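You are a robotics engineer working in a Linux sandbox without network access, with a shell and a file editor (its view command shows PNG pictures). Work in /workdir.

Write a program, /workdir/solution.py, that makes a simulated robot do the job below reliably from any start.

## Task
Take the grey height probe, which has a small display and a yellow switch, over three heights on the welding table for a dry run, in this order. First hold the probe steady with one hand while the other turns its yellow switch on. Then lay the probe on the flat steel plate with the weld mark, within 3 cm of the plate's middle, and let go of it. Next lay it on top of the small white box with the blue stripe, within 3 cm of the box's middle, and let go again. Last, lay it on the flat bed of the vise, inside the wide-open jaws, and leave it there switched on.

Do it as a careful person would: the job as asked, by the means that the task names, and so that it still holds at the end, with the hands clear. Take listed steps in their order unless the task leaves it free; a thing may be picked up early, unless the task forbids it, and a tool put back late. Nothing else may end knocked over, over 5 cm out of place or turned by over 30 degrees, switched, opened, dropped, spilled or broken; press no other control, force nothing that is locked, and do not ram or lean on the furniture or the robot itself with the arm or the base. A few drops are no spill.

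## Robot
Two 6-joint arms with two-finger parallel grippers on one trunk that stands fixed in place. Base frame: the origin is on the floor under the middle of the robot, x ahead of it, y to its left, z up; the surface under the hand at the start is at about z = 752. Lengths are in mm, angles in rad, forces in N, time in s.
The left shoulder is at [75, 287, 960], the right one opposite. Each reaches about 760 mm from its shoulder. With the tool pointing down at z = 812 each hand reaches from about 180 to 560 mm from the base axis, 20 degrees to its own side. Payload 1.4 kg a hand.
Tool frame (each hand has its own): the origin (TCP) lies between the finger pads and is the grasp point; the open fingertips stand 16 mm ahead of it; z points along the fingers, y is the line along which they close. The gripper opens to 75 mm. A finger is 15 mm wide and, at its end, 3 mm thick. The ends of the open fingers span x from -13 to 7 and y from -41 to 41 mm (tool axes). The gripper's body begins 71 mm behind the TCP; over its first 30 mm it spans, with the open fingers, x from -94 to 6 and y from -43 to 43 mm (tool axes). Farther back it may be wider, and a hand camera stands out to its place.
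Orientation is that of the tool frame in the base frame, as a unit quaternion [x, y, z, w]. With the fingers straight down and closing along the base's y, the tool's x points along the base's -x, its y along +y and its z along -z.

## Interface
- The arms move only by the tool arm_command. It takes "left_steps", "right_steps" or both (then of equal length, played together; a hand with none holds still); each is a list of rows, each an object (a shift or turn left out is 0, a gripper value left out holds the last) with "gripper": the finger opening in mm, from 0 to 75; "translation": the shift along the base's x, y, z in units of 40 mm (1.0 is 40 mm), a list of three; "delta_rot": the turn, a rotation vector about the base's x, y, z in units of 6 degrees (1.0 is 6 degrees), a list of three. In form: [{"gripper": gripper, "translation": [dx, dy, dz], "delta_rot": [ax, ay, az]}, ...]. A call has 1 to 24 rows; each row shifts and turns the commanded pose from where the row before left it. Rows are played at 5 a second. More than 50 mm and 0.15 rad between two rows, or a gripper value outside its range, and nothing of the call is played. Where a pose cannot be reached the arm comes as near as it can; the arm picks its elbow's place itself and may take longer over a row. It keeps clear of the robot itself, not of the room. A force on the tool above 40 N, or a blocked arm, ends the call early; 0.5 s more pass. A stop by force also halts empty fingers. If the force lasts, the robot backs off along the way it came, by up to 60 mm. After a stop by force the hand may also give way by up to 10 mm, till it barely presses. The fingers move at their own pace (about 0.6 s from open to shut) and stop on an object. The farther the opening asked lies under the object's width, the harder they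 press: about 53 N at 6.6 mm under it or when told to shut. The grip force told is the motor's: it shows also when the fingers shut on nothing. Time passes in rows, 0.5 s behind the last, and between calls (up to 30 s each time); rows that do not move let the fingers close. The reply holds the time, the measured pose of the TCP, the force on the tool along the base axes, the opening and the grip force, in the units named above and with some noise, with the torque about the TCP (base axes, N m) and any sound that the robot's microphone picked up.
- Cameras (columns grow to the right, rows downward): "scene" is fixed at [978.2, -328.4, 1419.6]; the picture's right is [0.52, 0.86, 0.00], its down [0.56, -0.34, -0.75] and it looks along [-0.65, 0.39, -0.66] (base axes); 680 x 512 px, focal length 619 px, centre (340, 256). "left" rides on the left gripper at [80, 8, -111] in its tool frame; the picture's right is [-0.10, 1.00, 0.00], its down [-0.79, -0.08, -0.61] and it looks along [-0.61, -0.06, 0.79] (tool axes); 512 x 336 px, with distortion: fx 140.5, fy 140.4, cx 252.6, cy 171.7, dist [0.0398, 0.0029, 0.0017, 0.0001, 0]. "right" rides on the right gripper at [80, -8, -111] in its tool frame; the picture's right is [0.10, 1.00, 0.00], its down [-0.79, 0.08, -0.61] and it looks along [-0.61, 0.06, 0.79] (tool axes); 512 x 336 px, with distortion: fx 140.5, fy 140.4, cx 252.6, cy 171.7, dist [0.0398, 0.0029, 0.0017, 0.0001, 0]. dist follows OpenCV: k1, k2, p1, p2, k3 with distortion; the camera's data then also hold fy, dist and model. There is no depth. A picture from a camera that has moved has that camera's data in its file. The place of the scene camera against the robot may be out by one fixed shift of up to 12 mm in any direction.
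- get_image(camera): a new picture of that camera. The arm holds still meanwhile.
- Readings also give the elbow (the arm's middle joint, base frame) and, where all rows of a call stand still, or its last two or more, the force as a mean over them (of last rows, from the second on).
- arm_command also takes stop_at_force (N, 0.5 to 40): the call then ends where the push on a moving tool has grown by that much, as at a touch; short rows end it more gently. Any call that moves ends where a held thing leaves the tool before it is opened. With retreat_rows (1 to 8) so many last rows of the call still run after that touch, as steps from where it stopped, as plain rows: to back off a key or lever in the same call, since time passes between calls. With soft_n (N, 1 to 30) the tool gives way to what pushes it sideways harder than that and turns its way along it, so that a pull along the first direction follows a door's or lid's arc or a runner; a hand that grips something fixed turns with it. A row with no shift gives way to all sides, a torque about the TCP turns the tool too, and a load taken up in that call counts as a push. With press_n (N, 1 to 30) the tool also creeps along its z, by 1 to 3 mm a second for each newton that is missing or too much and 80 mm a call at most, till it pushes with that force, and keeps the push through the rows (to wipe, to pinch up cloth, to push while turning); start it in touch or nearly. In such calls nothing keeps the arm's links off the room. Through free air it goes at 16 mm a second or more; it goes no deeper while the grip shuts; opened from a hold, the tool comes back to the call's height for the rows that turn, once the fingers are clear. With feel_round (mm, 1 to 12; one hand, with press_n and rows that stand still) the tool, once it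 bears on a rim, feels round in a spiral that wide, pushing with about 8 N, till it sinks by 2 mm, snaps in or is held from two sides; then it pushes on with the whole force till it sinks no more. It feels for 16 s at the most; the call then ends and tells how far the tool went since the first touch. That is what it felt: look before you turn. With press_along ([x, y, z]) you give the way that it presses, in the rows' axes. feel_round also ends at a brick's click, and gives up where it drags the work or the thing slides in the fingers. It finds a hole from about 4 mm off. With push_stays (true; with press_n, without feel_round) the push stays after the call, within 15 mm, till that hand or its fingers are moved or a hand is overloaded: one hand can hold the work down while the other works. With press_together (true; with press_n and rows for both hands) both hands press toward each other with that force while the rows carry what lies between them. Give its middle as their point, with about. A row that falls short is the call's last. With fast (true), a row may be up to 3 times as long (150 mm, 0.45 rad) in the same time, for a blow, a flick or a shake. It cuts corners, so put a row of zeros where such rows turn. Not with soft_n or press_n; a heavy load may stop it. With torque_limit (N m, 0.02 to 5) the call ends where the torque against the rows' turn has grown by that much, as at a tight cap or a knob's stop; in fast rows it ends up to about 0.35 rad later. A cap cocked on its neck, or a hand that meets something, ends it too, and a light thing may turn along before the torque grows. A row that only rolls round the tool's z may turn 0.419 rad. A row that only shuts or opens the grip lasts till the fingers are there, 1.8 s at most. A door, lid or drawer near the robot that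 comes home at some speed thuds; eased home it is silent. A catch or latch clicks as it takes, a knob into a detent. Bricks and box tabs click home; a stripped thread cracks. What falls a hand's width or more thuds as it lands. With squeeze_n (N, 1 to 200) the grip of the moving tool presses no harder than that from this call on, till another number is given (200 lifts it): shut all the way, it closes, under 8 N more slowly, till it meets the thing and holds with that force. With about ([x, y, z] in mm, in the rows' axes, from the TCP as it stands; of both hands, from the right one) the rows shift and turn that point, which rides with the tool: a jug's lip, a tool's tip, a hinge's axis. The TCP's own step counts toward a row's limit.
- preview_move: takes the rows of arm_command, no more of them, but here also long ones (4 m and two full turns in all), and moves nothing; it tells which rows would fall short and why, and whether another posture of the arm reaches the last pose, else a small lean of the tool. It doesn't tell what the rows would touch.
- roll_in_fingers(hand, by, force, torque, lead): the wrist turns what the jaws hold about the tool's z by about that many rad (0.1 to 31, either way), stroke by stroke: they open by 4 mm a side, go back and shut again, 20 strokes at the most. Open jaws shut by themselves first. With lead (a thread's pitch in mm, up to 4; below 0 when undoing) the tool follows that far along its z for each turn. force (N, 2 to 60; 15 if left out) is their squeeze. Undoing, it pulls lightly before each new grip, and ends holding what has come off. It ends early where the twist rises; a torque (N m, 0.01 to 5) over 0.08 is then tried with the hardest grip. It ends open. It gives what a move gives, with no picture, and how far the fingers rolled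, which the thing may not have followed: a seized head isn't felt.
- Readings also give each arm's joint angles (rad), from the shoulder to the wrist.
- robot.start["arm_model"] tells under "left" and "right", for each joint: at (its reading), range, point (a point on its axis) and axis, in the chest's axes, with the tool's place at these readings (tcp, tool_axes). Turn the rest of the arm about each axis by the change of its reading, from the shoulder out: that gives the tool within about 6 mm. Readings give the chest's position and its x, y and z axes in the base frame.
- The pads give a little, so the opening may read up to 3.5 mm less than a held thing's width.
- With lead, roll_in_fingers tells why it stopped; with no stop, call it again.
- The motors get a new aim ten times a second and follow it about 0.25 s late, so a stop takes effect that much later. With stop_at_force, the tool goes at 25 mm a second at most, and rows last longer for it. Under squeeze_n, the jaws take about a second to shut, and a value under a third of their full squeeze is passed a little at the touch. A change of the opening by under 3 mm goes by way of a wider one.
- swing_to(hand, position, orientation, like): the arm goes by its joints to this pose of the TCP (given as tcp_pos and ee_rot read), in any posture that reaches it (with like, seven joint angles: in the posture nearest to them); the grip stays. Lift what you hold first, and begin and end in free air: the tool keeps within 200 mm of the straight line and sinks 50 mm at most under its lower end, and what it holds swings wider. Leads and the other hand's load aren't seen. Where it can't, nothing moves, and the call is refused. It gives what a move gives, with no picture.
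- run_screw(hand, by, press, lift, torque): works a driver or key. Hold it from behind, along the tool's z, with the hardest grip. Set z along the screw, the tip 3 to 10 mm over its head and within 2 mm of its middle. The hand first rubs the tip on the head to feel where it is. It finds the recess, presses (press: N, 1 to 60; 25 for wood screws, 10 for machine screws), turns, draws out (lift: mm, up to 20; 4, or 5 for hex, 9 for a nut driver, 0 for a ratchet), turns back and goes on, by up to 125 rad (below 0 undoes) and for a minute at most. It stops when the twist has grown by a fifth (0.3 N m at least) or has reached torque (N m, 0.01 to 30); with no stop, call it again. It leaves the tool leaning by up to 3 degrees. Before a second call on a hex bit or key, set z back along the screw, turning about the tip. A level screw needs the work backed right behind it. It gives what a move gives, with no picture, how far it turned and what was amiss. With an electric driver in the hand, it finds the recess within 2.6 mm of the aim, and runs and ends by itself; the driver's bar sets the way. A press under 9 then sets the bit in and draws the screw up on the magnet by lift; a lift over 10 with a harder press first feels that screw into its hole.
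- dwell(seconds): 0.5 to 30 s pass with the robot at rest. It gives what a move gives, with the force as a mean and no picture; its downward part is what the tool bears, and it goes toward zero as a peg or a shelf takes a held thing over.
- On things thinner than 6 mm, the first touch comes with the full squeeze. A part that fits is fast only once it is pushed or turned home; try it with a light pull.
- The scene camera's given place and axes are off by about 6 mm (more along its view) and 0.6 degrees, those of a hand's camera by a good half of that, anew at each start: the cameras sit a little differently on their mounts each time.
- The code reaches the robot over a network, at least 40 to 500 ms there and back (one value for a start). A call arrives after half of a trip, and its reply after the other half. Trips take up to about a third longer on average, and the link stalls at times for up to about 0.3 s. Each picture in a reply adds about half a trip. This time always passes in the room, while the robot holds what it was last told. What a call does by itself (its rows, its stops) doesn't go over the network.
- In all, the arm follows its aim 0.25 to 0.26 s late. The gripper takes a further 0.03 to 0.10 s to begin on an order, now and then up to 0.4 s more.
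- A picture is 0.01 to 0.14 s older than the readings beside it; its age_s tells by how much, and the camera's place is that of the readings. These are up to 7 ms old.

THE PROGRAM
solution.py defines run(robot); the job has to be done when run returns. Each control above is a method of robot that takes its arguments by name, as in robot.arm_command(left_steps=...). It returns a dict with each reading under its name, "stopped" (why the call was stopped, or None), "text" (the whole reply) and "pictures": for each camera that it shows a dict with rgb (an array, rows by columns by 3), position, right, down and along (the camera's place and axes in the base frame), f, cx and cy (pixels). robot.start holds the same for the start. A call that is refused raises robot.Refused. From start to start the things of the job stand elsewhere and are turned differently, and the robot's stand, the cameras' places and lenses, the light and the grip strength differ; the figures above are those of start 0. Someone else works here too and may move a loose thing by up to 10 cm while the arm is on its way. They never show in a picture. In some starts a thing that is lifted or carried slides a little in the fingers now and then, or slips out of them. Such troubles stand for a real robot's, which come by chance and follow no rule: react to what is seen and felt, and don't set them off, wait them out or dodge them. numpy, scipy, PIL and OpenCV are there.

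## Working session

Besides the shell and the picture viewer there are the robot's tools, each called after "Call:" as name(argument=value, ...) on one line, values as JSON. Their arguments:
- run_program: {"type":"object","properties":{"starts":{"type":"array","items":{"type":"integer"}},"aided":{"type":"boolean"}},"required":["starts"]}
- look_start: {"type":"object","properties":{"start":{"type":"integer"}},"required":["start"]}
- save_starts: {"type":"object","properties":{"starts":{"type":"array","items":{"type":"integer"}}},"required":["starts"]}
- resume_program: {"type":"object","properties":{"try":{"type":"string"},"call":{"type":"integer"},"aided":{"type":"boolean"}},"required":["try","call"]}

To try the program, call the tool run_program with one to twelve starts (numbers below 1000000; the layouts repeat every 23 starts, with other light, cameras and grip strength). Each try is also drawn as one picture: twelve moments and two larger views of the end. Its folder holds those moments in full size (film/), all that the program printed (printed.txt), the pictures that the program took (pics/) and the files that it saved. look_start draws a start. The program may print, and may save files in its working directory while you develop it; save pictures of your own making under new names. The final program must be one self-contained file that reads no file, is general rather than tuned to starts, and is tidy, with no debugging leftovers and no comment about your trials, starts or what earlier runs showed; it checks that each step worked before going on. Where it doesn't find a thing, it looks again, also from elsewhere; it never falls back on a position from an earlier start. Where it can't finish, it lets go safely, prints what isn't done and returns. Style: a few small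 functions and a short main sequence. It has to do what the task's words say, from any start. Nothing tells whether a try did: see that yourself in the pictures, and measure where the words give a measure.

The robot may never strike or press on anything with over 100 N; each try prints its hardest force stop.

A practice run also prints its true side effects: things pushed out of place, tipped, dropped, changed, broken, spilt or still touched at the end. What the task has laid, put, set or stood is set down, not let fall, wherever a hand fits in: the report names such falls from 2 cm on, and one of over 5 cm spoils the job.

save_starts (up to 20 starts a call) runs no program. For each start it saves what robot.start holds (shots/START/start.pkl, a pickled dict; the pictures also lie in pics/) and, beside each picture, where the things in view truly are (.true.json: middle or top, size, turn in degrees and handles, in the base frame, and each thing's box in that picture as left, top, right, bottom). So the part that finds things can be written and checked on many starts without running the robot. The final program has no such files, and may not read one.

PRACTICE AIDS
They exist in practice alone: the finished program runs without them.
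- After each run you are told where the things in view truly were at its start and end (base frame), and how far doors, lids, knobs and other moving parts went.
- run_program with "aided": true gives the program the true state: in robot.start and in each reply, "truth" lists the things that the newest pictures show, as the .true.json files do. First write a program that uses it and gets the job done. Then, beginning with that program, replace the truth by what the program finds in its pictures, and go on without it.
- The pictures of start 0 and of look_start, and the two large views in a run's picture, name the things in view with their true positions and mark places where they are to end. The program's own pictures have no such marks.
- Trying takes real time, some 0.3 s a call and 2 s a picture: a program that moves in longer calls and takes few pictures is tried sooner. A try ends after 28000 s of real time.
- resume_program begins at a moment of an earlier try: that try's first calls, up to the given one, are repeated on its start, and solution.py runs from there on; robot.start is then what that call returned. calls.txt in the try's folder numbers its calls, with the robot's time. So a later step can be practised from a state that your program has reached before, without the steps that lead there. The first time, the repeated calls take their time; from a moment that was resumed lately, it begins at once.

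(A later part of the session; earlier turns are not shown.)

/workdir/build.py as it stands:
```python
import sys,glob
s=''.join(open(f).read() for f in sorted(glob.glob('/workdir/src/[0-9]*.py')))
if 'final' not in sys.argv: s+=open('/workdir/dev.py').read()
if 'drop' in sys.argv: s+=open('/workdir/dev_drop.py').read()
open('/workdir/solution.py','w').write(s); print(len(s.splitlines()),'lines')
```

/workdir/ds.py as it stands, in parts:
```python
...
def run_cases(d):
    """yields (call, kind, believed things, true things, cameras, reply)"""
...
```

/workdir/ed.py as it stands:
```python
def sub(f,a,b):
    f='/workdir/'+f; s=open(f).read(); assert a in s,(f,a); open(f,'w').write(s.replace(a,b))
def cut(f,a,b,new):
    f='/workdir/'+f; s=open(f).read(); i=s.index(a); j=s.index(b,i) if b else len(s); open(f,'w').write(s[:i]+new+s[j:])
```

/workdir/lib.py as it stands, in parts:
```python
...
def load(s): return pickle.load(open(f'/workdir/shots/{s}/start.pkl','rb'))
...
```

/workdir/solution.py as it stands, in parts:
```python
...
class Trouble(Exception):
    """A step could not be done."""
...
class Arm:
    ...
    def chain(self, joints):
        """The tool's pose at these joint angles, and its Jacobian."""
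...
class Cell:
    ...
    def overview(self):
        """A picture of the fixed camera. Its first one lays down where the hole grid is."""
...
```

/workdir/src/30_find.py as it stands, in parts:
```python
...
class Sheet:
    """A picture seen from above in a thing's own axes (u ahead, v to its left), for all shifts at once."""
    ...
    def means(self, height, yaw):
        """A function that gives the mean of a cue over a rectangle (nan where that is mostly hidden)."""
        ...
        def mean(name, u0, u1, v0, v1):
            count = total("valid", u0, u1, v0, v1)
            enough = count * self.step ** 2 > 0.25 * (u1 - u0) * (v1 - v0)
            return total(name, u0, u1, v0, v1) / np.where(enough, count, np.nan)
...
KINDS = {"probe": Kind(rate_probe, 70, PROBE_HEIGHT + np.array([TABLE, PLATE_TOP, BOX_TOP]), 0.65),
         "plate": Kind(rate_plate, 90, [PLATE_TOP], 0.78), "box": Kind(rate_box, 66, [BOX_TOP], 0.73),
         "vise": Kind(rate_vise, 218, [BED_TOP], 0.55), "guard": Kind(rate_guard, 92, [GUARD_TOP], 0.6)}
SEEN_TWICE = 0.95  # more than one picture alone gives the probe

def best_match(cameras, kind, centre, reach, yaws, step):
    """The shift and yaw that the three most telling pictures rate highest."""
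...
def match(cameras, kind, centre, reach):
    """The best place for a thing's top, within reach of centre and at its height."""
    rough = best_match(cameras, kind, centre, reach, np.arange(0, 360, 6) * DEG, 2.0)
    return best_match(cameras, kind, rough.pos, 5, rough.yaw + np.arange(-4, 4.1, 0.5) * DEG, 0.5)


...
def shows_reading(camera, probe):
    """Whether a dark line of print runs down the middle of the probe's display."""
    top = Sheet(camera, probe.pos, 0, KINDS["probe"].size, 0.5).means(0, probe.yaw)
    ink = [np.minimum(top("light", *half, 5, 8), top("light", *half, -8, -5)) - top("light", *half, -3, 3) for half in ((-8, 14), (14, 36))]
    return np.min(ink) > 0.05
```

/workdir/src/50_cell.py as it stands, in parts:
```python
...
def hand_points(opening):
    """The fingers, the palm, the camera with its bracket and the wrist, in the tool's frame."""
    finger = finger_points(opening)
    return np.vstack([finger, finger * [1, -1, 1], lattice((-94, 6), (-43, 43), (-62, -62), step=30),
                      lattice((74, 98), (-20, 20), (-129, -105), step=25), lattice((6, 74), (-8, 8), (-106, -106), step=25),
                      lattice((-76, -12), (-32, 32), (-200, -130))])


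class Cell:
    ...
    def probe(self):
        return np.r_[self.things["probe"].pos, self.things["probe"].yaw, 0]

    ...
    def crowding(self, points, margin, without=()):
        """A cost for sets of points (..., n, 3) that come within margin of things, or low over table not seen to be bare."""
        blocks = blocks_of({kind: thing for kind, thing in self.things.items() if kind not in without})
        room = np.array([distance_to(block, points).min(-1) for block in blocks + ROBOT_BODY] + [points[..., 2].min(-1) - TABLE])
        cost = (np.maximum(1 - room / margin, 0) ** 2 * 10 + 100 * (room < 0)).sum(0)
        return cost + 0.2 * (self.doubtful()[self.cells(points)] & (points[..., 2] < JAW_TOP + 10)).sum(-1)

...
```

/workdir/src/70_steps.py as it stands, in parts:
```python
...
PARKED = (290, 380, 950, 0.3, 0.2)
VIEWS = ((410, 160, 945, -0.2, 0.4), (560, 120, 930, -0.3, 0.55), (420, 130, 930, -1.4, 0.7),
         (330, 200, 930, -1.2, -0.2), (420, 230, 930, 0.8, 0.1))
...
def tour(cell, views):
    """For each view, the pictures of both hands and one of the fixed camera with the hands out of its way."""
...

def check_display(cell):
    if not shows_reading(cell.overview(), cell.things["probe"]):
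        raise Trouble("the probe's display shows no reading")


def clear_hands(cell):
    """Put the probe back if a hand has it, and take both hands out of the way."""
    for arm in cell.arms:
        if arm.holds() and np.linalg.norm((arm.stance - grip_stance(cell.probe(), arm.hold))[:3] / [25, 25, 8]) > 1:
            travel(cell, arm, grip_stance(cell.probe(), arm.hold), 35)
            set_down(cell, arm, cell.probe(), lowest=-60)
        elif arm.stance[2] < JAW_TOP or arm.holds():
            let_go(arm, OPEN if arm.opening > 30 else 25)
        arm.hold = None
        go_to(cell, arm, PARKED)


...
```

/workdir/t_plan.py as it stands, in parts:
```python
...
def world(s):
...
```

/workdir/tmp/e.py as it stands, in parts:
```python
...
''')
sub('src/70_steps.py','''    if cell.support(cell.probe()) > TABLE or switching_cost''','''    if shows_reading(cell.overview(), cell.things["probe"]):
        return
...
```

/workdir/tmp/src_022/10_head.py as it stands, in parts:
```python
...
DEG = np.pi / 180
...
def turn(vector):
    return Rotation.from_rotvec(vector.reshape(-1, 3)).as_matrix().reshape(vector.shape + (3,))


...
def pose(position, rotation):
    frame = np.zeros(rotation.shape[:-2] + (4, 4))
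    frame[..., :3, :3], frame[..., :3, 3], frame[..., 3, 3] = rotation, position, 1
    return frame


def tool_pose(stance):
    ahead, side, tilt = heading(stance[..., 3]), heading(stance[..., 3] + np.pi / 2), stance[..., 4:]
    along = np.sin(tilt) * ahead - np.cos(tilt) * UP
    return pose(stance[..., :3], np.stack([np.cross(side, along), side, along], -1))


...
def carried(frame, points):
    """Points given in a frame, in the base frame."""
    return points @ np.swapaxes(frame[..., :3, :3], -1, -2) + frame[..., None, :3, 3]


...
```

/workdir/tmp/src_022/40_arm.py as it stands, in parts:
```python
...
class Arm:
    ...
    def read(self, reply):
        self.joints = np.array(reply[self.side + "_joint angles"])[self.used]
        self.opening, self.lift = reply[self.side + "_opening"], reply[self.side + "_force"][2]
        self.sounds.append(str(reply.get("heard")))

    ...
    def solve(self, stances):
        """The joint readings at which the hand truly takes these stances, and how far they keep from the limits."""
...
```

```bash
cd /workdir; cat > tmp/park.py <<'EOF'
import sys; sys.path.insert(0,'/workdir')
exec(open('/workdir/t_plan.py').read().split("if __name__")[0])
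import json
P={}
for f in glob.glob('/workdir/runs/*/pics/000_scene.json')+glob.glob('/workdir/shots/*/pics/000_scene.json'):
    P[int(f.split('/')[3].split('start')[-1])]=json.load(open(f))['position']
E=np.array(list(P.values())); cell,_=world(0)
T=np.array([t.pos+[0,0,30] for s in range(23) for k,t in world(s)[0].things.items() if k in('plate','box','vise')])
def body(arm,st):
    q,room=arm.solve(st[None]); q=q[0]; frame=arm.chest; pts=[]
    for k,(p,a) in enumerate(zip(arm.points,arm.axes)):
        spin=turn((q[k]-arm.home[k])*a); frame=frame@pose(p-spin@p,spin); pts.append(frame[:3,:3]@p+frame[:3,3])
    F=tool_pose(st); pts+=list(carried(F,np.array([[-40,0,-70.],[0,0,0]])))
    return np.vstack([np.linspace(a,b,7) for a,b in zip(pts,pts[1:])]),room[0]
def hidden(st):
    out=np.zeros((len(E),len(T)),bool)
    for arm in cell.arms:
        s=np.sign(arm.base[1]); B,room=body(arm,np.array(st)*[1,s,1,s,1])
        d=T[None]-E[:,None]; d/=np.linalg.norm(d,axis=-1,keepdims=True); r=B[None,None]-E[:,None,None]
        out|=(np.linalg.norm(np.cross(r,d[:,:,None]),axis=-1)<62).any(-1)
    h=out.mean(1); return h.mean()*100,np.sort(h)[-4:]*100,room,cell.crowding(carried(tool_pose(np.array(st,float)),hand_points(75)),25)
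for st in [PARKED,(240,380,980,.3,.2),(240,430,950,.5,.2),(220,460,950,.6,.1),(200,480,930,.8,.1),(200,430,980,.6,.1),(180,500,930,1.,.1),(260,300,1000,.1,.1),(250,250,1020,0,0),(300,250,1000,0,.3)]:
    a,b,room,cr=hidden(st); print(st,f'{a:.1f}%',b,f'room {room:.2f} crowd {cr:.1f}')
EOF
OMP_NUM_THREADS=1 python3 tmp/park.py
```

```text
(290, 380, 950, 0.3, 0.2) 1.9% [23. 23. 38. 81.] room 0.51 crowd 0.0
(240, 380, 980, 0.3, 0.2) 1.5% [17. 17. 23. 93.] room 0.35 crowd 0.0
(240, 430, 950, 0.5, 0.2) 0.9% [ 4.  4.  6. 91.] room 0.50 crowd 0.0
(220, 460, 950, 0.6, 0.1) 0.8% [ 1.  1.  3. 97.] room 0.42 crowd 0.0
(200, 480, 930, 0.8, 0.1) 0.5% [ 0.  0.  0. 64.] room 0.50 crowd 0.0
(200, 430, 980, 0.6, 0.1) 0.8% [ 3.  3.  4. 88.] room 0.28 crowd 0.0
(180, 500, 930, 1.0, 0.1) 0.4% [ 0.  0.  0. 52.] room 0.50 crowd 0.0
(260, 300, 1000, 0.1, 0.1) 3.1% [36. 36. 51. 67.] room 0.21 crowd 0.0
(250, 250, 1020, 0, 0) 3.8% [55. 59. 59. 61.] room 0.05 crowd 0.0
(300, 250, 1000, 0, 0.3) 4.1% [49. 51. 55. 55.] room 0.40 crowd 0.0
```

```bash
cd /workdir; cat > tmp/ink.py <<'EOF'
import sys; sys.path.insert(0,'/workdir')
from ds import *
from multiprocessing import Pool
def ink(camera,probe):
    top=Sheet(camera,probe.pos,0,KINDS["probe"].size,0.5).means(0,probe.yaw)
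    return float(np.min([np.minimum(top("light",*h,5,8),top("light",*h,-8,-5))-top("light",*h,-3,3) for h in((-8,14),(14,36))]))
def job(d):
    out=[]
    for call,kind,bel,true,cams,rep in run_cases(d):
        if kind!='probe' or 'probe' not in bel: continue
        C=pickle.load(open(f'/workdir/runs/{d}/calls.pkl','rb'))[0] if not out else C
        on=any('click' in str(c[2].get('heard')) for c in C[:call]); p=bel['probe']
        if np.linalg.norm(p.pos-true['probe'].pos)>8: continue
        for c in cams:
            own=best_match([c],'probe',p.pos,4,p.yaw+np.array([-3,0,3])*DEG,.5)
            out.append((c.name=='scene',on,own.score,ink(c,p),ink(c,own),p.pos[0]>490 and p.pos[2]>825))
    return out
if __name__=='__main__':
    D=[os.path.basename(d) for d in sorted(glob.glob('/workdir/runs/0*_start*')) if os.path.basename(d)[:3] in('017','018','019','020','024')]
    with Pool(2) as p: R=np.array(sum(p.map(job,D),[]),float)
    for sc in(1,0):
        for lo,hi in((0,.3),(.3,.55),(.55,1)):
            for on in(0,1):
                m=(R[:,0]==sc)&(R[:,1]==on)&(R[:,2]>=lo)&(R[:,2]<hi)
                if m.sum(): print('scene' if sc else 'hand ',lo,'on ' if on else 'off',m.sum(),'>.05:',(R[m,3]>.05).sum(),'own fit >.05:',(R[m,4]>.05).sum(),'max %.2f %.2f'%(np.nanmax(np.r_[R[m,3],-9]),np.nanmax(np.r_[R[m,4],-9])))
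EOF
OMP_NUM_THREADS=1 python3 tmp/ink.py
```

```text
multiprocessing.pool.RemoteTraceback: 
"""
Traceback (most recent call last):
  File "/workdir/tmp/ink.py", line 9, in job
    for call,kind,bel,true,cams,rep in run_cases(d):
                                       ~~~~~~~~~^^^
  File "/workdir/ds.py", line 22, in run_cases
    P,C,L=pics(d); T={}; Ts=[]
          ~~~~^^^
  File "/workdir/pv.py", line 9, in pics
    assert len(idx)==len(fs),(len(idx),len(fs))
           ^^^^^^^^^^^^^^^^^
AssertionError: (51, 0)
"""

The above exception was the direct cause of the following exception:

Traceback (most recent call last):
  File "/workdir/tmp/ink.py", line 20, in <module>
    with Pool(2) as p: R=np.array(sum(p.map(job,D),[]),float)
                                      ~~~~~^^^^^^^
AssertionError: (51, 0)
```

```bash
cd /workdir; for d in runs/01[7-9]* runs/02*; do n=$(ls $d/pics 2>/dev/null | wc -l); [ $n = 0 ] && echo -n "$(basename $d) "; done; echo; sed -i "s/if os.path.basename(d)\[:3\] in(/if glob.glob(d+'\/pics\/*.png') and os.path.basename(d)[:3] in(/" tmp/ink.py; OMP_NUM_THREADS=1 python3 tmp/ink.py 2>&1 | tail -14
```

```text
017_start35 017_start37 017_start38 017_start44 017_start45 017_start46 
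scene 0.3 off 1 >.05: 0 own fit >.05: 0 max -0.13 -0.02
scene 0.55 off 59 >.05: 0 own fit >.05: 0 max 0.01 0.01
scene 0.55 on  124 >.05: 124 own fit >.05: 124 max 0.34 0.34
hand  0 off 11 >.05: 0 own fit >.05: 0 max -0.14 -0.07
hand  0 on  75 >.05: 14 own fit >.05: 7 max 0.28 0.20
hand  0.3 off 25 >.05: 0 own fit >.05: 0 max -0.00 -0.00
hand  0.3 on  29 >.05: 13 own fit >.05: 10 max 0.21 0.20
hand  0.55 off 84 >.05: 0 own fit >.05: 0 max 0.01 0.01
hand  0.55 on  144 >.05: 112 own fit >.05: 110 max 0.28 0.27
```

```bash
cd /workdir; python3 - <<'EOF'
from ed import *
cut('src/70_steps.py','def check_display(','def clear_hands(','''def check_display(cell):
    """Insist on a reading in the fixed camera's picture, or else in one from the hands' views."""
    further = (camera for view in VIEWS for camera in tour(cell, [view])[0])
    if not any(shows_reading(camera, cell.things["probe"]) for camera in itertools.chain([cell.overview()], further)):
        raise Trouble("the probe's display shows no reading")


''')
sub('src/30_find.py','SEEN_TWICE = 0.95  # more than one picture alone gives the probe','SEEN_TWICE = 0.95  # a score that the probe reaches only where several pictures agree')
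EOF
bash sim.sh '[3,12]' 0 200; python3 build.py final; cp solution.py tmp/final_027.py; md5sum solution.py; diff tmp/final_025.py solution.py; grep -nE "open\(|pickle|print\(|truth|import " solution.py
cat > tmp/q.py <<'EOF'
import sys; sys.path.insert(0,'/workdir')
from rp import *
names=['335s','330l','333r','338l','344r']; cs=cams('026_start127',names)
p=match(cs,'probe',np.array([658,-17,832.]),10); print(p.pos,[(n,bool(shows_reading(c,p))) for n,c in zip(names,cs)])
EOF
OMP_NUM_THREADS=1 python3 tmp/q.py | tail -1
```

```text
3 L0/0 z64>[420 -40]-135 K L0/0 z64>[380 114]-2 | R24/0 z85>[372 -217]-35 | L50/24 z85>[603 -4]0 | room3 207c 266s cpu19
12 L50/12 z64>[380 180]-90 K L0/0 z64>[336 -18]-6 | R0/0 z85>[311 -174]90 | R50/24 z85>[645 -13]-0 | room4 204c 260s cpu16
990 lines
9745992185da8077828fc82dfe44345f  solution.py
273c273
< SEEN_TWICE = 0.95  # more than one picture alone gives the probe
---
> SEEN_TWICE = 0.95  # a score that the probe reaches only where several pictures agree
947c947,949
<     if not shows_reading(cell.overview(), cell.things["probe"]):
---
>     """Insist on a reading in the fixed camera's picture, or else in one from the hands' views."""
>     further = (camera for view in VIEWS for camera in tour(cell, [view])[0])
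>     if not any(shows_reading(camera, cell.things["probe"]) for camera in itertools.chain([cell.overview()], further)):
7:import itertools
8:from collections import namedtuple
10:import cv2
11:import numpy as np
12:from scipy.optimize import least_squares
13:from scipy.spatial.transform import Rotation
977:    print(f"Gave up: {reason}.")
990:        print("Not done: " + ", ".join(step[0] for step in steps) + ".")
[656.5 -17.3 832. ] [('335s', True), ('330l', False), ('333r', False), ('338l', False), ('344r', True)]
```

Call:
run_program(starts=[128,129,130,131,132,133,134,135])

```text
start 128: the program ran to its end; ended at 538 s after 272 calls; force stops 0; side effects: none; picture: runs/027_start128/film.png
truly, at the start (base frame, mm): laser height probe middle [638.0, 131.0, 767.0], turned 0.0 degrees; probe switch middle [582.0, 131.0, 789.0], turned to -0.0 degrees (shut 0.0, open 60.0); weld test plate middle [312.0, 37.0, 758.0], turned 70.0 degrees; nozzle box middle [397.0, -179.0, 777.0], turned 148.0 degrees; vise bed top [652.0, 9.0, 802.0], turned -90.0 degrees; CLEAR key middle [486.0, 501.0, 812.0], slid to -0.0 (shut 0.0, open 2.0); GAS key middle [503.0, 479.0, 812.0], slid to -0.0 (shut 0.0, open 2.0); HOME key middle [509.0, 519.0, 812.0], slid to -0.0 (shut 0.0, open 2.0); HOLD key middle [521.0, 456.0, 812.0], slid to -0.0 (shut 0.0, open 2.0); DEL key middle [526.0, 497.0, 812.0], slid to -0.0 (shut 0.0, open 2.0); RUN key middle [538.0, 434.0, 812.0], slid to -0.0 (shut 0.0, open 2.0); Z plus key middle [532.0, 537.0, 812.0], slid to -0.0 (shut 0.0, open 2.0); REC key middle [544.0, 474.0, 812.0], slid to -0.0 (shut 0.0, open 2.0); Y plus key middle [549.0, 514.0, 812.0], slid to -0.0 (shut 0.0, open 2.0); SPEED key middle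 [561.0, 452.0, 812.0], slid to -0.0 (shut 0.0, open 2.0); Z minus key middle [554.0, 555.0, 812.0], slid to -0.0 (shut 0.0, open 2.0)
truly, at the end (base frame, mm): laser height probe middle [660.0, -10.0, 817.0], turned -2.0 degrees; probe switch middle [605.0, -8.0, 839.0], turned to 60.0 degrees (shut 0.0, open 60.0); weld test plate middle [312.0, 37.0, 758.0], turned 70.0 degrees; nozzle box middle [397.0, -179.0, 777.0], turned 148.0 degrees; vise bed top [652.0, 9.0, 802.0], turned -90.0 degrees; CLEAR key middle [486.0, 501.0, 812.0], slid to -0.0 (shut 0.0, open 2.0); GAS key middle [503.0, 479.0, 812.0], slid to -0.0 (shut 0.0, open 2.0); HOLD key middle [521.0, 456.0, 812.0], slid to -0.0 (shut 0.0, open 2.0); RUN key middle [538.0, 434.0, 812.0], slid to -0.0 (shut 0.0, open 2.0); HOME key middle [509.0, 519.0, 812.0], slid to -0.0 (shut 0.0, open 2.0); DEL key middle [526.0, 497.0, 812.0], slid to -0.0 (shut 0.0, open 2.0); REC key middle [544.0, 474.0, 812.0], slid to -0.0 (shut 0.0, open 2.0); pendant enabling button middle [555.0, 345.0, 796.0], slid to -0.0 (shut 0.0, open 3.0); SPEED key middle [561.0, 452.0, 812.0], slid to -0.0 (shut 0.0, open 2.0); Z plus key middle [532.0, 537.0, 812.0], slid to -0.0 (shut 0.0, open 2.0); Y plus key middle [549.0, 514.0, 812.0], slid to -0.0 (shut 0.0, open 2.0)
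truly, parts that move: probe switch turns from 0 (shut) to 60 (open) degrees: -0 at the start, -0 to 60 on the way, 60 at the end; CLEAR key slides from 0 (shut) to 2 (open) mm: -0 at the start, -0 to -0 on the way, -0 at the end; GAS key slides from 0 (shut) to 2 (open) mm: -0 at the start, -0 to -0 on the way, -0 at the end; HOME key slides from 0 (shut) to 2 (open) mm: -0 at the start, -0 to -0 on the way, -0 at the end; HOLD key slides from 0 (shut) to 2 (open) mm: -0 at the start, -0 to -0 on the way, -0 at the end; DEL key slides from 0 (shut) to 2 (open) mm: -0 at the start, -0 to -0 on the way, -0 at the end; RUN key slides from 0 (shut) to 2 (open) mm: -0 at the start, -0 to -0 on the way, -0 at the end; Z plus key slides from 0 (shut) to 2 (open) mm: -0 at the start, -0 to -0 on the way, -0 at the end

start 129: the program ran to its end; ended at 595 s after 276 calls; force stops 0; side effects: none; picture: runs/027_start129/film.png
truly, at the start (base frame, mm): laser height probe middle [547.0, 186.0, 767.0], turned 0.0 degrees; probe switch middle [491.0, 186.0, 789.0], turned to -0.0 degrees (shut 0.0, open 60.0); weld test plate middle [330.0, 112.0, 758.0], turned 6.0 degrees; nozzle box middle [321.0, -178.0, 777.0], turned 33.0 degrees; vise bed top [595.0, -2.0, 802.0], turned -90.0 degrees; clear spatter guard middle [522.0, -230.0, 787.0], turned -96.0 degrees; vise jaw middle [595.0, -96.0, 822.0], slid to 30.0 (shut -70.0, open 36.0); machine vise middle [595.0, -60.0, 798.0], turned -90.0 degrees; pendant enabling button middle [555.0, 395.0, 796.0], slid to -0.0 (shut 0.0, open 3.0); pendant stop button middle [611.0, 371.0, 836.0], slid to 0.0 (shut 0.0, open 6.0); vise screw middle [595.0, -274.0, 821.0], turned to 2700.0 degrees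 (shut 0.0, open 360.0)
truly, at the end (base frame, mm): laser height probe middle [603.0, -20.0, 817.0], turned -3.0 degrees; probe switch middle [547.0, -17.0, 839.0], turned to 60.0 degrees (shut 0.0, open 60.0); weld test plate middle [330.0, 112.0, 758.0], turned 6.0 degrees; nozzle box middle [321.0, -178.0, 777.0], turned 33.0 degrees; vise bed top [595.0, -2.0, 802.0], turned -90.0 degrees; CLEAR key middle [486.0, 551.0, 812.0], slid to -0.0 (shut 0.0, open 2.0); GAS key middle [503.0, 529.0, 812.0], slid to -0.0 (shut 0.0, open 2.0); HOLD key middle [521.0, 506.0, 812.0], slid to -0.0 (shut 0.0, open 2.0); RUN key middle [539.0, 484.0, 812.0], slid to -0.0 (shut 0.0, open 2.0); pendant enabling button middle [555.0, 395.0, 796.0], slid to -0.0 (shut 0.0, open 3.0); HOME key middle [509.0, 569.0, 812.0], slid to -0.0 (shut 0.0, open 2.0); DEL key middle [526.0, 547.0, 812.0], slid to -0.0 (shut 0.0, open 2.0); clear spatter guard middle [522.0, -230.0, 787.0], turned -96.0 degrees; REC key middle [544.0, 524.0, 812.0], slid to -0.0 (shut 0.0, open 2.0); SPEED key middle [561.0, 502.0, 812.0], slid to -0.0 (shut 0.0, open 2.0); pendant stop button middle [611.0, 371.0, 836.0], slid to 0.0 (shut 0.0, open 6.0)
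truly, parts that move: probe switch turns from 0 (shut) to 60 (open) degrees: -0 at the start, -0 to 60 on the way, 60 at the end; vise jaw slides from -70 (shut) to 36 (open) mm: 30 at the start, 30 to 30 on the way, 30 at the end; pendant enabling button slides from 0 (shut) to 3 (open) mm: -0 at the start, -0 to -0 on the way, -0 at the end; pendant stop button slides from 0 (shut) to 6 (open) mm: 0 at the start, 0 to 0 on the way, 0 at the end; vise screw turns from 0 (shut) to 360 (open) degrees: 2700 at the start, 2700 to 2700 on the way, 2700 at the end; RUN key slides from 0 (shut) to 2 (open) mm: -0 at the start, -0 to -0 on the way, -0 at the end; HOLD key slides from 0 (shut) to 2 (open) mm: -0 at the start, -0 to -0 on the way, -0 at the end; SPEED key slides from 0 (shut) to 2 (open) mm: -0 at the start, -0 to -0 on the way, -0 at the end

start 130: the program ran to its end; ended at 757 s after 342 calls; force stops 0; side effects: none; picture: runs/027_start130/film.png
truly, at the start (base frame, mm): laser height probe middle [601.0, 183.0, 767.0], turned 0.0 degrees; probe switch middle [545.0, 183.0, 789.0], turned to -0.0 degrees (shut 0.0, open 60.0); weld test plate middle [380.0, 40.0, 758.0], turned 14.0 degrees; nozzle box middle [533.0, -128.0, 777.0], turned -178.0 degrees; vise bed top [745.0, 9.0, 802.0], turned -90.0 degrees; pendant enabling button middle [555.0, 345.0, 796.0], slid to -0.0 (shut 0.0, open 3.0); pendant stop button middle [611.0, 321.0, 836.0], slid to 0.0 (shut 0.0, open 6.0); RUN key middle [538.0, 434.0, 812.0], slid to -0.0 (shut 0.0, open 2.0); HOLD key middle [521.0, 456.0, 812.0], slid to -0.0 (shut 0.0, open 2.0); GAS key middle [503.0, 479.0, 812.0], slid to -0.0 (shut 0.0, open 2.0); CLEAR key middle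 [486.0, 501.0, 812.0], slid to -0.0 (shut 0.0, open 2.0)
truly, at the end (base frame, mm): laser height probe middle [746.0, -4.0, 817.0], turned 0.0 degrees; probe switch middle [690.0, -3.0, 839.0], turned to 60.0 degrees (shut 0.0, open 60.0); weld test plate middle [380.0, 40.0, 758.0], turned 14.0 degrees; nozzle box middle [533.0, -128.0, 777.0], turned -178.0 degrees; vise bed top [745.0, 9.0, 802.0], turned -90.0 degrees; CLEAR key middle [486.0, 501.0, 812.0], slid to -0.0 (shut 0.0, open 2.0); GAS key middle [503.0, 479.0, 812.0], slid to -0.0 (shut 0.0, open 2.0); HOLD key middle [521.0, 456.0, 812.0], slid to -0.0 (shut 0.0, open 2.0); RUN key middle [538.0, 434.0, 812.0], slid to -0.0 (shut 0.0, open 2.0); HOME key middle [509.0, 519.0, 812.0], slid to -0.0 (shut 0.0, open 2.0); DEL key middle [526.0, 497.0, 812.0], slid to -0.0 (shut 0.0, open 2.0); REC key middle [544.0, 474.0, 812.0], slid to -0.0 (shut 0.0, open 2.0); pendant enabling button middle [555.0, 345.0, 796.0], slid to -0.0 (shut 0.0, open 3.0); SPEED key middle [561.0, 452.0, 812.0], slid to -0.0 (shut 0.0, open 2.0); Z plus key middle [532.0, 537.0, 812.0], slid to -0.0 (shut 0.0, open 2.0); Y plus key middle [549.0, 514.0, 812.0], slid to -0.0 (shut 0.0, open 2.0)
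truly, parts that move: probe switch turns from 0 (shut) to 60 (open) degrees: -0 at the start, -0 to 60 on the way, 60 at the end; pendant enabling button slides from 0 (shut) to 3 (open) mm: -0 at the start, -0 to -0 on the way, -0 at the end; pendant stop button slides from 0 (shut) to 6 (open) mm: 0 at the start, 0 to 0 on the way, 0 at the end; RUN key slides from 0 (shut) to 2 (open) mm: -0 at the start, -0 to -0 on the way, -0 at the end; HOLD key slides from 0 (shut) to 2 (open) mm: -0 at the start, -0 to -0 on the way, -0 at the end; GAS key slides from 0 (shut) to 2 (open) mm: -0 at the start, -0 to -0 on the way, -0 at the end; CLEAR key slides from 0 (shut) to 2 (open) mm: -0 at the start, -0 to -0 on the way, -0 at the end; SPEED key slides from 0 (shut) to 2 (open) mm: -0 at the start, -0 to -0 on the way, -0 at the end

start 131: the program ran to its end; ended at 746 s after 330 calls; force stops 0; side effects: none; picture: runs/027_start131/film.png
truly, at the start (base frame, mm): laser height probe middle [382.0, 87.0, 767.0], turned 0.0 degrees; probe switch middle [326.0, 87.0, 789.0], turned to -0.0 degrees (shut 0.0, open 60.0); weld test plate middle [264.0, -59.0, 758.0], turned -33.0 degrees; nozzle box middle [375.0, -214.0, 777.0], turned -15.0 degrees; vise bed top [556.0, -41.0, 802.0], turned -90.0 degrees; clear spatter guard middle [483.0, -269.0, 787.0], turned -96.0 degrees; vise jaw middle [556.0, -135.0, 822.0], slid to 30.0 (shut -70.0, open 36.0); machine vise middle [556.0, -99.0, 798.0], turned -90.0 degrees; vise screw middle [556.0, -313.0, 821.0], turned to 2700.0 degrees (shut 0.0, open 360.0); pendant enabling button middle [555.0, 295.0, 796.0], slid to -0.0 (shut 0.0, open 3.0); pendant stop button middle [610.0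, 271.0, 836.0], slid to 0.0 (shut 0.0, open 6.0); RUN key middle [538.0, 384.0, 812.0], slid to -0.0 (shut 0.0, open 2.0); HOLD key middle [521.0, 406.0, 812.0], slid to -0.0 (shut 0.0, open 2.0); GAS key middle [503.0, 429.0, 812.0], slid to -0.0 (shut 0.0, open 2.0); CLEAR key middle [486.0, 451.0, 812.0], slid to -0.0 (shut 0.0, open 2.0); SPEED key middle [561.0, 402.0, 812.0], slid to -0.0 (shut 0.0, open 2.0)
truly, at the end (base frame, mm): laser height probe middle [559.0, -53.0, 817.0], turned 180.0 degrees; probe switch middle [615.0, -54.0, 839.0], turned to 60.0 degrees (shut 0.0, open 60.0); weld test plate middle [264.0, -59.0, 758.0], turned -33.0 degrees; nozzle box middle [375.0, -214.0, 777.0], turned -15.0 degrees; vise bed top [556.0, -41.0, 802.0], turned -90.0 degrees; CLEAR key middle [486.0, 451.0, 812.0], slid to -0.0 (shut 0.0, open 2.0); GAS key middle [503.0, 429.0, 812.0], slid to -0.0 (shut 0.0, open 2.0); HOLD key middle [521.0, 406.0, 812.0], slid to -0.0 (shut 0.0, open 2.0); clear spatter guard middle [483.0, -269.0, 787.0], turned -96.0 degrees; HOME key middle [509.0, 469.0, 812.0], slid to -0.0 (shut 0.0, open 2.0); DEL key middle [526.0, 447.0, 812.0], slid to -0.0 (shut 0.0, open 2.0); RUN key middle [538.0, 384.0, 812.0], slid to -0.0 (shut 0.0, open 2.0); REC key middle [544.0, 424.0, 812.0], slid to -0.0 (shut 0.0, open 2.0); Z plus key middle [532.0, 487.0, 812.0], slid to -0.0 (shut 0.0, open 2.0); vise screw middle [556.0, -313.0, 821.0], turned to 2700.0 degrees (shut 0.0, open 360.0); Y plus key middle [549.0, 464.0, 812.0], slid to -0.0 (shut 0.0, open 2.0)
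truly, parts that move: probe switch turns from 0 (shut) to 60 (open) degrees: -0 at the start, -0 to 60 on the way, 60 at the end; vise jaw slides from -70 (shut) to 36 (open) mm: 30 at the start, 30 to 30 on the way, 30 at the end; vise screw turns from 0 (shut) to 360 (open) degrees: 2700 at the start, 2700 to 2700 on the way, 2700 at the end; pendant enabling button slides from 0 (shut) to 3 (open) mm: -0 at the start, -0 to -0 on the way, -0 at the end; pendant stop button slides from 0 (shut) to 6 (open) mm: 0 at the start, 0 to 0 on the way, 0 at the end; RUN key slides from 0 (shut) to 2 (open) mm: -0 at the start, -0 to -0 on the way, -0 at the end; HOLD key slides from 0 (shut) to 2 (open) mm: -0 at the start, -0 to -0 on the way, -0 at the end; GAS key slides from 0 (shut) to 2 (open) mm: -0 at the start, -0 to -0 on the way, -0 at the end

start 132: the program ran to its end; ended at 542 s after 270 calls; force stops 0; side effects: none; picture: runs/027_start132/film.png
truly, at the start (base frame, mm): laser height probe middle [516.0, -39.0, 767.0], turned 0.0 degrees; probe switch middle [461.0, -39.0, 789.0], turned to -0.0 degrees (shut 0.0, open 60.0); weld test plate middle [348.0, -195.0, 758.0], turned -34.0 degrees; nozzle box middle [436.0, -416.0, 777.0], turned -28.0 degrees; vise bed top [645.0, -182.0, 802.0], turned -90.0 degrees; GAS key middle [553.0, 479.0, 812.0], slid to -0.0 (shut 0.0, open 2.0); CLEAR key middle [536.0, 501.0, 812.0], slid to -0.0 (shut 0.0, open 2.0); HOLD key middle [571.0, 456.0, 812.0], slid to -0.0 (shut 0.0, open 2.0); pendant enabling button middle [605.0, 345.0, 796.0], slid to -0.0 (shut 0.0, open 3.0); RUN key middle [588.0, 434.0, 812.0], slid to -0.0 (shut 0.0, open 2.0); vise jaw middle [645.0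, -276.0, 822.0], slid to 30.0 (shut -70.0, open 36.0); clear spatter guard middle [572.0, -410.0, 787.0], turned -96.0 degrees; DEL key middle [576.0, 497.0, 812.0], slid to -0.0 (shut 0.0, open 2.0); HOME key middle [559.0, 519.0, 812.0], slid to -0.0 (shut 0.0, open 2.0); REC key middle [594.0, 474.0, 812.0], slid to -0.0 (shut 0.0, open 2.0); pendant stop button middle [661.0, 321.0, 836.0], slid to 0.0 (shut 0.0, open 6.0)
truly, at the end (base frame, mm): laser height probe middle [656.0, -197.0, 817.0], turned 179.0 degrees; probe switch middle [711.0, -197.0, 839.0], turned to 60.0 degrees (shut 0.0, open 60.0); weld test plate middle [352.0, -267.0, 758.0], turned -34.0 degrees; nozzle box middle [436.0, -416.0, 777.0], turned -28.0 degrees; vise bed top [645.0, -182.0, 802.0], turned -90.0 degrees; CLEAR key middle [536.0, 501.0, 812.0], slid to -0.0 (shut 0.0, open 2.0); GAS key middle [553.0, 479.0, 812.0], slid to -0.0 (shut 0.0, open 2.0); HOLD key middle [571.0, 456.0, 812.0], slid to -0.0 (shut 0.0, open 2.0); clear spatter guard middle [572.0, -410.0, 787.0], turned -96.0 degrees; RUN key middle [588.0, 434.0, 812.0], slid to -0.0 (shut 0.0, open 2.0); HOME key middle [559.0, 519.0, 812.0], slid to -0.0 (shut 0.0, open 2.0); DEL key middle [576.0, 497.0, 812.0], slid to -0.0 (shut 0.0, open 2.0); REC key middle [594.0, 474.0, 812.0], slid to -0.0 (shut 0.0, open 2.0); pendant enabling button middle [605.0, 345.0, 796.0], slid to -0.0 (shut 0.0, open 3.0); SPEED key middle [611.0, 452.0, 812.0], slid to -0.0 (shut 0.0, open 2.0); Z plus key middle [582.0, 537.0, 812.0], slid to -0.0 (shut 0.0, open 2.0)
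truly, parts that move: probe switch turns from 0 (shut) to 60 (open) degrees: -0 at the start, -0 to 60 on the way, 60 at the end; GAS key slides from 0 (shut) to 2 (open) mm: -0 at the start, -0 to -0 on the way, -0 at the end; CLEAR key slides from 0 (shut) to 2 (open) mm: -0 at the start, -0 to -0 on the way, -0 at the end; HOLD key slides from 0 (shut) to 2 (open) mm: -0 at the start, -0 to -0 on the way, -0 at the end; pendant enabling button slides from 0 (shut) to 3 (open) mm: -0 at the start, -0 to -0 on the way, -0 at the end; RUN key slides from 0 (shut) to 2 (open) mm: -0 at the start, -0 to -0 on the way, -0 at the end; vise jaw slides from -70 (shut) to 36 (open) mm: 30 at the start, 30 to 30 on the way, 30 at the end; DEL key slides from 0 (shut) to 2 (open) mm: -0 at the start, -0 to -0 on the way, -0 at the end

start 133: the program ran to its end; ended at 573 s after 267 calls; force stops 0; side effects: none; picture: runs/027_start133/film.png
truly, at the start (base frame, mm): laser height probe middle [607.0, 276.0, 767.0], turned 0.0 degrees; probe switch middle [552.0, 276.0, 789.0], turned to -0.0 degrees (shut 0.0, open 60.0); weld test plate middle [292.0, 186.0, 758.0], turned 103.0 degrees; nozzle box middle [397.0, -232.0, 777.0], turned 59.0 degrees; vise bed top [617.0, 59.0, 802.0], turned -90.0 degrees; clear spatter guard middle [544.0, -169.0, 787.0], turned -96.0 degrees; vise screw middle [617.0, -213.0, 821.0], turned to 2700.0 degrees (shut 0.0, open 360.0); CLEAR key middle [436.0, 551.0, 812.0], slid to -0.0 (shut 0.0, open 2.0); GAS key middle [453.0, 529.0, 812.0], slid to -0.0 (shut 0.0, open 2.0); HOME key middle [459.0, 569.0, 812.0], slid to -0.0 (shut 0.0, open 2.0); HOLD key middle [471.0, 506.0, 812.0], slid to -0.0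 (shut 0.0, open 2.0); DEL key middle [476.0, 547.0, 812.0], slid to -0.0 (shut 0.0, open 2.0); RUN key middle [488.0, 484.0, 812.0], slid to -0.0 (shut 0.0, open 2.0); Z plus key middle [481.0, 587.0, 812.0], slid to -0.0 (shut 0.0, open 2.0); vise jaw middle [617.0, -35.0, 822.0], slid to 30.0 (shut -70.0, open 36.0); REC key middle [494.0, 524.0, 812.0], slid to -0.0 (shut 0.0, open 2.0)
truly, at the end (base frame, mm): laser height probe middle [621.0, 44.0, 817.0], turned 0.0 degrees; probe switch middle [565.0, 44.0, 839.0], turned to 60.0 degrees (shut 0.0, open 60.0); weld test plate middle [292.0, 186.0, 758.0], turned 103.0 degrees; nozzle box middle [397.0, -232.0, 777.0], turned 59.0 degrees; vise bed top [617.0, 59.0, 802.0], turned -90.0 degrees; HOLD key middle [471.0, 506.0, 812.0], slid to -0.0 (shut 0.0, open 2.0); GAS key middle [453.0, 529.0, 812.0], slid to -0.0 (shut 0.0, open 2.0); RUN key middle [488.0, 484.0, 812.0], slid to -0.0 (shut 0.0, open 2.0); pendant enabling button middle [505.0, 395.0, 796.0], slid to -0.0 (shut 0.0, open 3.0); CLEAR key middle [436.0, 551.0, 812.0], slid to -0.0 (shut 0.0, open 2.0); REC key middle [494.0, 524.0, 812.0], slid to -0.0 (shut 0.0, open 2.0); DEL key middle [476.0, 547.0, 812.0], slid to -0.0 (shut 0.0, open 2.0); SPEED key middle [511.0, 502.0, 812.0], slid to -0.0 (shut 0.0, open 2.0); HOME key middle [459.0, 569.0, 812.0], slid to -0.0 (shut 0.0, open 2.0); pendant stop button middle [560.0, 371.0, 836.0], slid to 0.0 (shut 0.0, open 6.0); X plus key middle [517.0, 542.0, 812.0], slid to -0.0 (shut 0.0, open 2.0)
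truly, parts that move: probe switch turns from 0 (shut) to 60 (open) degrees: -0 at the start, -0 to 60 on the way, 60 at the end; vise screw turns from 0 (shut) to 360 (open) degrees: 2700 at the start, 2700 to 2700 on the way, 2700 at the end; CLEAR key slides from 0 (shut) to 2 (open) mm: -0 at the start, -0 to -0 on the way, -0 at the end; GAS key slides from 0 (shut) to 2 (open) mm: -0 at the start, -0 to -0 on the way, -0 at the end; HOME key slides from 0 (shut) to 2 (open) mm: -0 at the start, -0 to -0 on the way, -0 at the end; HOLD key slides from 0 (shut) to 2 (open) mm: -0 at the start, -0 to -0 on the way, -0 at the end; DEL key slides from 0 (shut) to 2 (open) mm: -0 at the start, -0 to -0 on the way, -0 at the end; RUN key slides from 0 (shut) to 2 (open) mm: -0 at the start, -0 to -0 on the way, -0 at the end

start 134: the program ran to its end; ended at 694 s after 323 calls; force stops 0; side effects: none; picture: runs/027_start134/film.png
truly, at the start (base frame, mm): laser height probe middle [569.0, 151.0, 767.0], turned 0.0 degrees; probe switch middle [514.0, 151.0, 789.0], turned to -0.0 degrees (shut 0.0, open 60.0); weld test plate middle [370.0, 122.0, 758.0], turned -80.0 degrees; nozzle box middle [369.0, -248.0, 777.0], turned 8.0 degrees; vise bed top [645.0, 44.0, 802.0], turned -90.0 degrees; clear spatter guard middle [572.0, -184.0, 787.0], turned -96.0 degrees; vise screw middle [645.0, -228.0, 821.0], turned to 2700.0 degrees (shut 0.0, open 360.0); vise jaw middle [645.0, -50.0, 822.0], slid to 30.0 (shut -70.0, open 36.0); machine vise middle [645.0, -14.0, 798.0], turned -90.0 degrees; pendant enabling button middle [605.0, 295.0, 796.0], slid to -0.0 (shut 0.0, open 3.0); HOLD key middle [571.0, 406.0, 812.0], slid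 to -0.0 (shut 0.0, open 2.0); RUN key middle [588.0, 384.0, 812.0], slid to -0.0 (shut 0.0, open 2.0); GAS key middle [553.0, 429.0, 812.0], slid to -0.0 (shut 0.0, open 2.0); CLEAR key middle [536.0, 451.0, 812.0], slid to -0.0 (shut 0.0, open 2.0); pendant stop button middle [660.0, 271.0, 836.0], slid to 0.0 (shut 0.0, open 6.0); REC key middle [594.0, 424.0, 812.0], slid to -0.0 (shut 0.0, open 2.0)
truly, at the end (base frame, mm): laser height probe middle [667.0, 27.0, 817.0], turned -1.0 degrees; probe switch middle [611.0, 29.0, 839.0], turned to 60.0 degrees (shut 0.0, open 60.0); weld test plate middle [370.0, 122.0, 758.0], turned -80.0 degrees; nozzle box middle [369.0, -248.0, 777.0], turned 8.0 degrees; vise bed top [645.0, 44.0, 802.0], turned -90.0 degrees; CLEAR key middle [536.0, 451.0, 812.0], slid to -0.0 (shut 0.0, open 2.0); GAS key middle [553.0, 429.0, 812.0], slid to -0.0 (shut 0.0, open 2.0); HOLD key middle [571.0, 406.0, 812.0], slid to -0.0 (shut 0.0, open 2.0); DEL key middle [576.0, 447.0, 812.0], slid to -0.0 (shut 0.0, open 2.0); RUN key middle [588.0, 384.0, 812.0], slid to -0.0 (shut 0.0, open 2.0); REC key middle [594.0, 424.0, 812.0], slid to -0.0 (shut 0.0, open 2.0); SPEED key middle [611.0, 402.0, 812.0], slid to -0.0 (shut 0.0, open 2.0); pendant enabling button middle [605.0, 295.0, 796.0], slid to -0.0 (shut 0.0, open 3.0); RESET key middle [634.0, 420.0, 812.0], slid to -0.0 (shut 0.0, open 2.0); clear spatter guard middle [572.0, -184.0, 787.0], turned -96.0 degrees; teach pendant middle [606.0, 439.0, 785.0], turned -142.0 degrees
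truly, parts that move: probe switch turns from 0 (shut) to 60 (open) degrees: -0 at the start, -0 to 60 on the way, 60 at the end; vise screw turns from 0 (shut) to 360 (open) degrees: 2700 at the start, 2700 to 2700 on the way, 2700 at the end; vise jaw slides from -70 (shut) to 36 (open) mm: 30 at the start, 30 to 30 on the way, 30 at the end; pendant enabling button slides from 0 (shut) to 3 (open) mm: -0 at the start, -0 to -0 on the way, -0 at the end; HOLD key slides from 0 (shut) to 2 (open) mm: -0 at the start, -0 to -0 on the way, -0 at the end; RUN key slides from 0 (shut) to 2 (open) mm: -0 at the start, -0 to -0 on the way, -0 at the end; GAS key slides from 0 (shut) to 2 (open) mm: -0 at the start, -0 to -0 on the way, -0 at the end; CLEAR key slides from 0 (shut) to 2 (open) mm: -0 at the start, -0 to -0 on the way, -0 at the end

start 135: the program ran to its end; ended at 532 s after 264 calls; force stops 0; side effects: none; picture: runs/027_start135/film.png
truly, at the start (base frame, mm): laser height probe middle [697.0, 180.0, 767.0], turned 0.0 degrees; probe switch middle [642.0, 180.0, 789.0], turned to -0.0 degrees (shut 0.0, open 60.0); weld test plate middle [431.0, -19.0, 758.0], turned -161.0 degrees; nozzle box middle [460.0, -222.0, 777.0], turned -28.0 degrees; vise bed top [645.0, -39.0, 802.0], turned -90.0 degrees; clear spatter guard middle [572.0, -267.0, 787.0], turned -96.0 degrees; vise jaw middle [645.0, -133.0, 822.0], slid to 30.0 (shut -70.0, open 36.0)
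truly, at the end (base frame, mm): laser height probe middle [655.0, -50.0, 817.0], turned -180.0 degrees; probe switch middle [710.0, -50.0, 839.0], turned to 60.0 degrees (shut 0.0, open 60.0); weld test plate middle [431.0, -19.0, 758.0], turned -161.0 degrees; nozzle box middle [460.0, -222.0, 777.0], turned -28.0 degrees; vise bed top [645.0, -39.0, 802.0], turned -90.0 degrees; CLEAR key middle [536.0, 551.0, 812.0], slid to -0.0 (shut 0.0, open 2.0); GAS key middle [553.0, 529.0, 812.0], slid to -0.0 (shut 0.0, open 2.0); HOLD key middle [571.0, 506.0, 812.0], slid to -0.0 (shut 0.0, open 2.0); clear spatter guard middle [572.0, -267.0, 787.0], turned -96.0 degrees; RUN key middle [588.0, 484.0, 812.0], slid to -0.0 (shut 0.0, open 2.0); pendant enabling button middle [605.0, 395.0, 796.0], slid to -0.0 (shut 0.0, open 3.0); HOME key middle [559.0, 569.0, 812.0], slid to -0.0 (shut 0.0, open 2.0); DEL key middle [576.0, 547.0, 812.0], slid to -0.0 (shut 0.0, open 2.0); REC key middle [594.0, 524.0, 812.0], slid to -0.0 (shut 0.0, open 2.0); SPEED key middle [611.0, 502.0, 812.0], slid to -0.0 (shut 0.0, open 2.0); vise screw middle [645.0, -311.0, 821.0], turned to 2700.0 degrees (shut 0.0, open 360.0)
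truly, parts that move: probe switch turns from 0 (shut) to 60 (open) degrees: -0 at the start, -0 to 60 on the way, 60 at the end; vise jaw slides from -70 (shut) to 36 (open) mm: 30 at the start, 30 to 30 on the way, 30 at the end; pendant enabling button slides from 0 (shut) to 3 (open) mm: -0 at the start, -0 to -0 on the way, -0 at the end; pendant stop button slides from 0 (shut) to 6 (open) mm: 0 at the start, 0 to 0 on the way, 0 at the end; RUN key slides from 0 (shut) to 2 (open) mm: -0 at the start, -0 to -0 on the way, -0 at the end; HOLD key slides from 0 (shut) to 2 (open) mm: -0 at the start, -0 to -0 on the way, -0 at the end; GAS key slides from 0 (shut) to 2 (open) mm: -0 at the start, -0 to -0 on the way, -0 at the end; SPEED key slides from 0 (shut) to 2 (open) mm: -0 at the start, -0 to -0 on the way, -0 at the end
```

```bash
cd /workdir && md5sum solution.py && ls && ls runs 2>/dev/null | tail -20; cat chk.py
```

```text
9745992185da8077828fc82dfe44345f  solution.py
armfit.py
arr.py
build.py
cand.py
chk.py
dev.py
dev_drop.py
ds.py
ed.py
ev.py
exp_common.py
grid.py
handgeo.py
lib.py
marg.py
mont.py
os_.py
pics
pv.py
reg.py
regdata.py
rel.py
replay.py
rp.py
runs
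sd.py
sdall.py
sheet.py
shots
sim.sh
slips.py
solution.py
src
start0
summ.py
t_find.py
t_plan.py
t_prior.py
t_sim.py
tmp
tr.py
025_start116
025_start117
025_start118
025_start119
026_start120
026_start121
026_start122
026_start123
026_start124
026_start125
026_start126
026_start127
027_start128
027_start129
027_start130
027_start131
027_start132
027_start133
027_start134
027_start135
"""offline check of unaided runs: where the probe lies in each scene picture taken with both hands parked"""
from rp import *
from multiprocessing import Pool
np.set_printoptions(precision=0)
def check(d):
    N=[os.path.basename(f)[:5].replace('_','') for f in sorted(glob.glob(f'/workdir/runs/{d}/pics/*.png'))]
    parked=[n for k,n in enumerate(N) if k>5 and n[3]=='s' and N[k-1][3]=='r' and N[k-2][3] in'lr' and int(n[:3])-int(N[k-1][:3])>1]
    out=[]; last={}; tiles={}
    for n,c in zip(parked,cams(d,parked)):
        for k,l in (('plate',.72),('box',.7)):
            t=match([c],k,last[k].pos,110) if k in last else match([c],k,np.r_[400,-100,KINDS[k].tops[0]],360)
            if k not in last or t.score>l: 
                if k in last and np.linalg.norm(t.pos-last[k].pos)>15: out.append(f'[{k} moved {np.linalg.norm(t.pos-last[k].pos):.0f}]')
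                last[k]=t
        p=best_match([c],'probe',np.r_[480,-80,800],400,np.arange(0,360,8)*DEG,3); ray=p.pos-c.pos; on='table'; z=TABLE
        at=lambda z: c.pos+ray*(z+30-c.pos[2])/ray[2]
        for k,zz,r in (('plate',PLATE_TOP,50),('box',BOX_TOP,40)):
            if np.hypot(*(at(zz)-last[k].pos)[:2])<r: on,z=k,zz
        if n==parked[-1]: on,z='end',BED_TOP
        P=match([c],'probe',at(z),12)
        if P.score<.55: out.append(f'{n[:3]}:?'); continue
        if on in last:
            u,v=c.project(P.pos).astype(int); im=cv2.copyMakeBorder(c.rgb,100,100,100,100,0)[v+30:v+170,u+20:u+180,::-1].copy(); cv2.putText(im,f'{d.split("start")[1]} #{n}',(2,12),0,.42,(0,255,255),1); tiles.setdefault(on,im)
        off=f' off {np.hypot(*(P.pos-last[on].pos)[:2]):.0f}' if on in last else f' {P.pos[0]:.0f},{P.pos[1]:.0f}'
        out.append(f'{n[:3]}:{on}{off}{" ON" if shows_reading(c,P) else ""}')
    return d+'  '+' | '.join(out),np.vstack([tiles.get(k,np.zeros((140,160,3),np.uint8)) for k in('plate','box')])
if __name__=='__main__':
    D=[os.path.basename(d) for a in sys.argv[1:] for d in sorted(glob.glob(f'/workdir/runs/{a}*'))]; I=[]
    with Pool(2) as p:
        for r,im in p.imap(check,D): print(r,flush=True); I.append(im)
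    cv2.imwrite('/workdir/tmp/chk.png',np.hstack(I))
```

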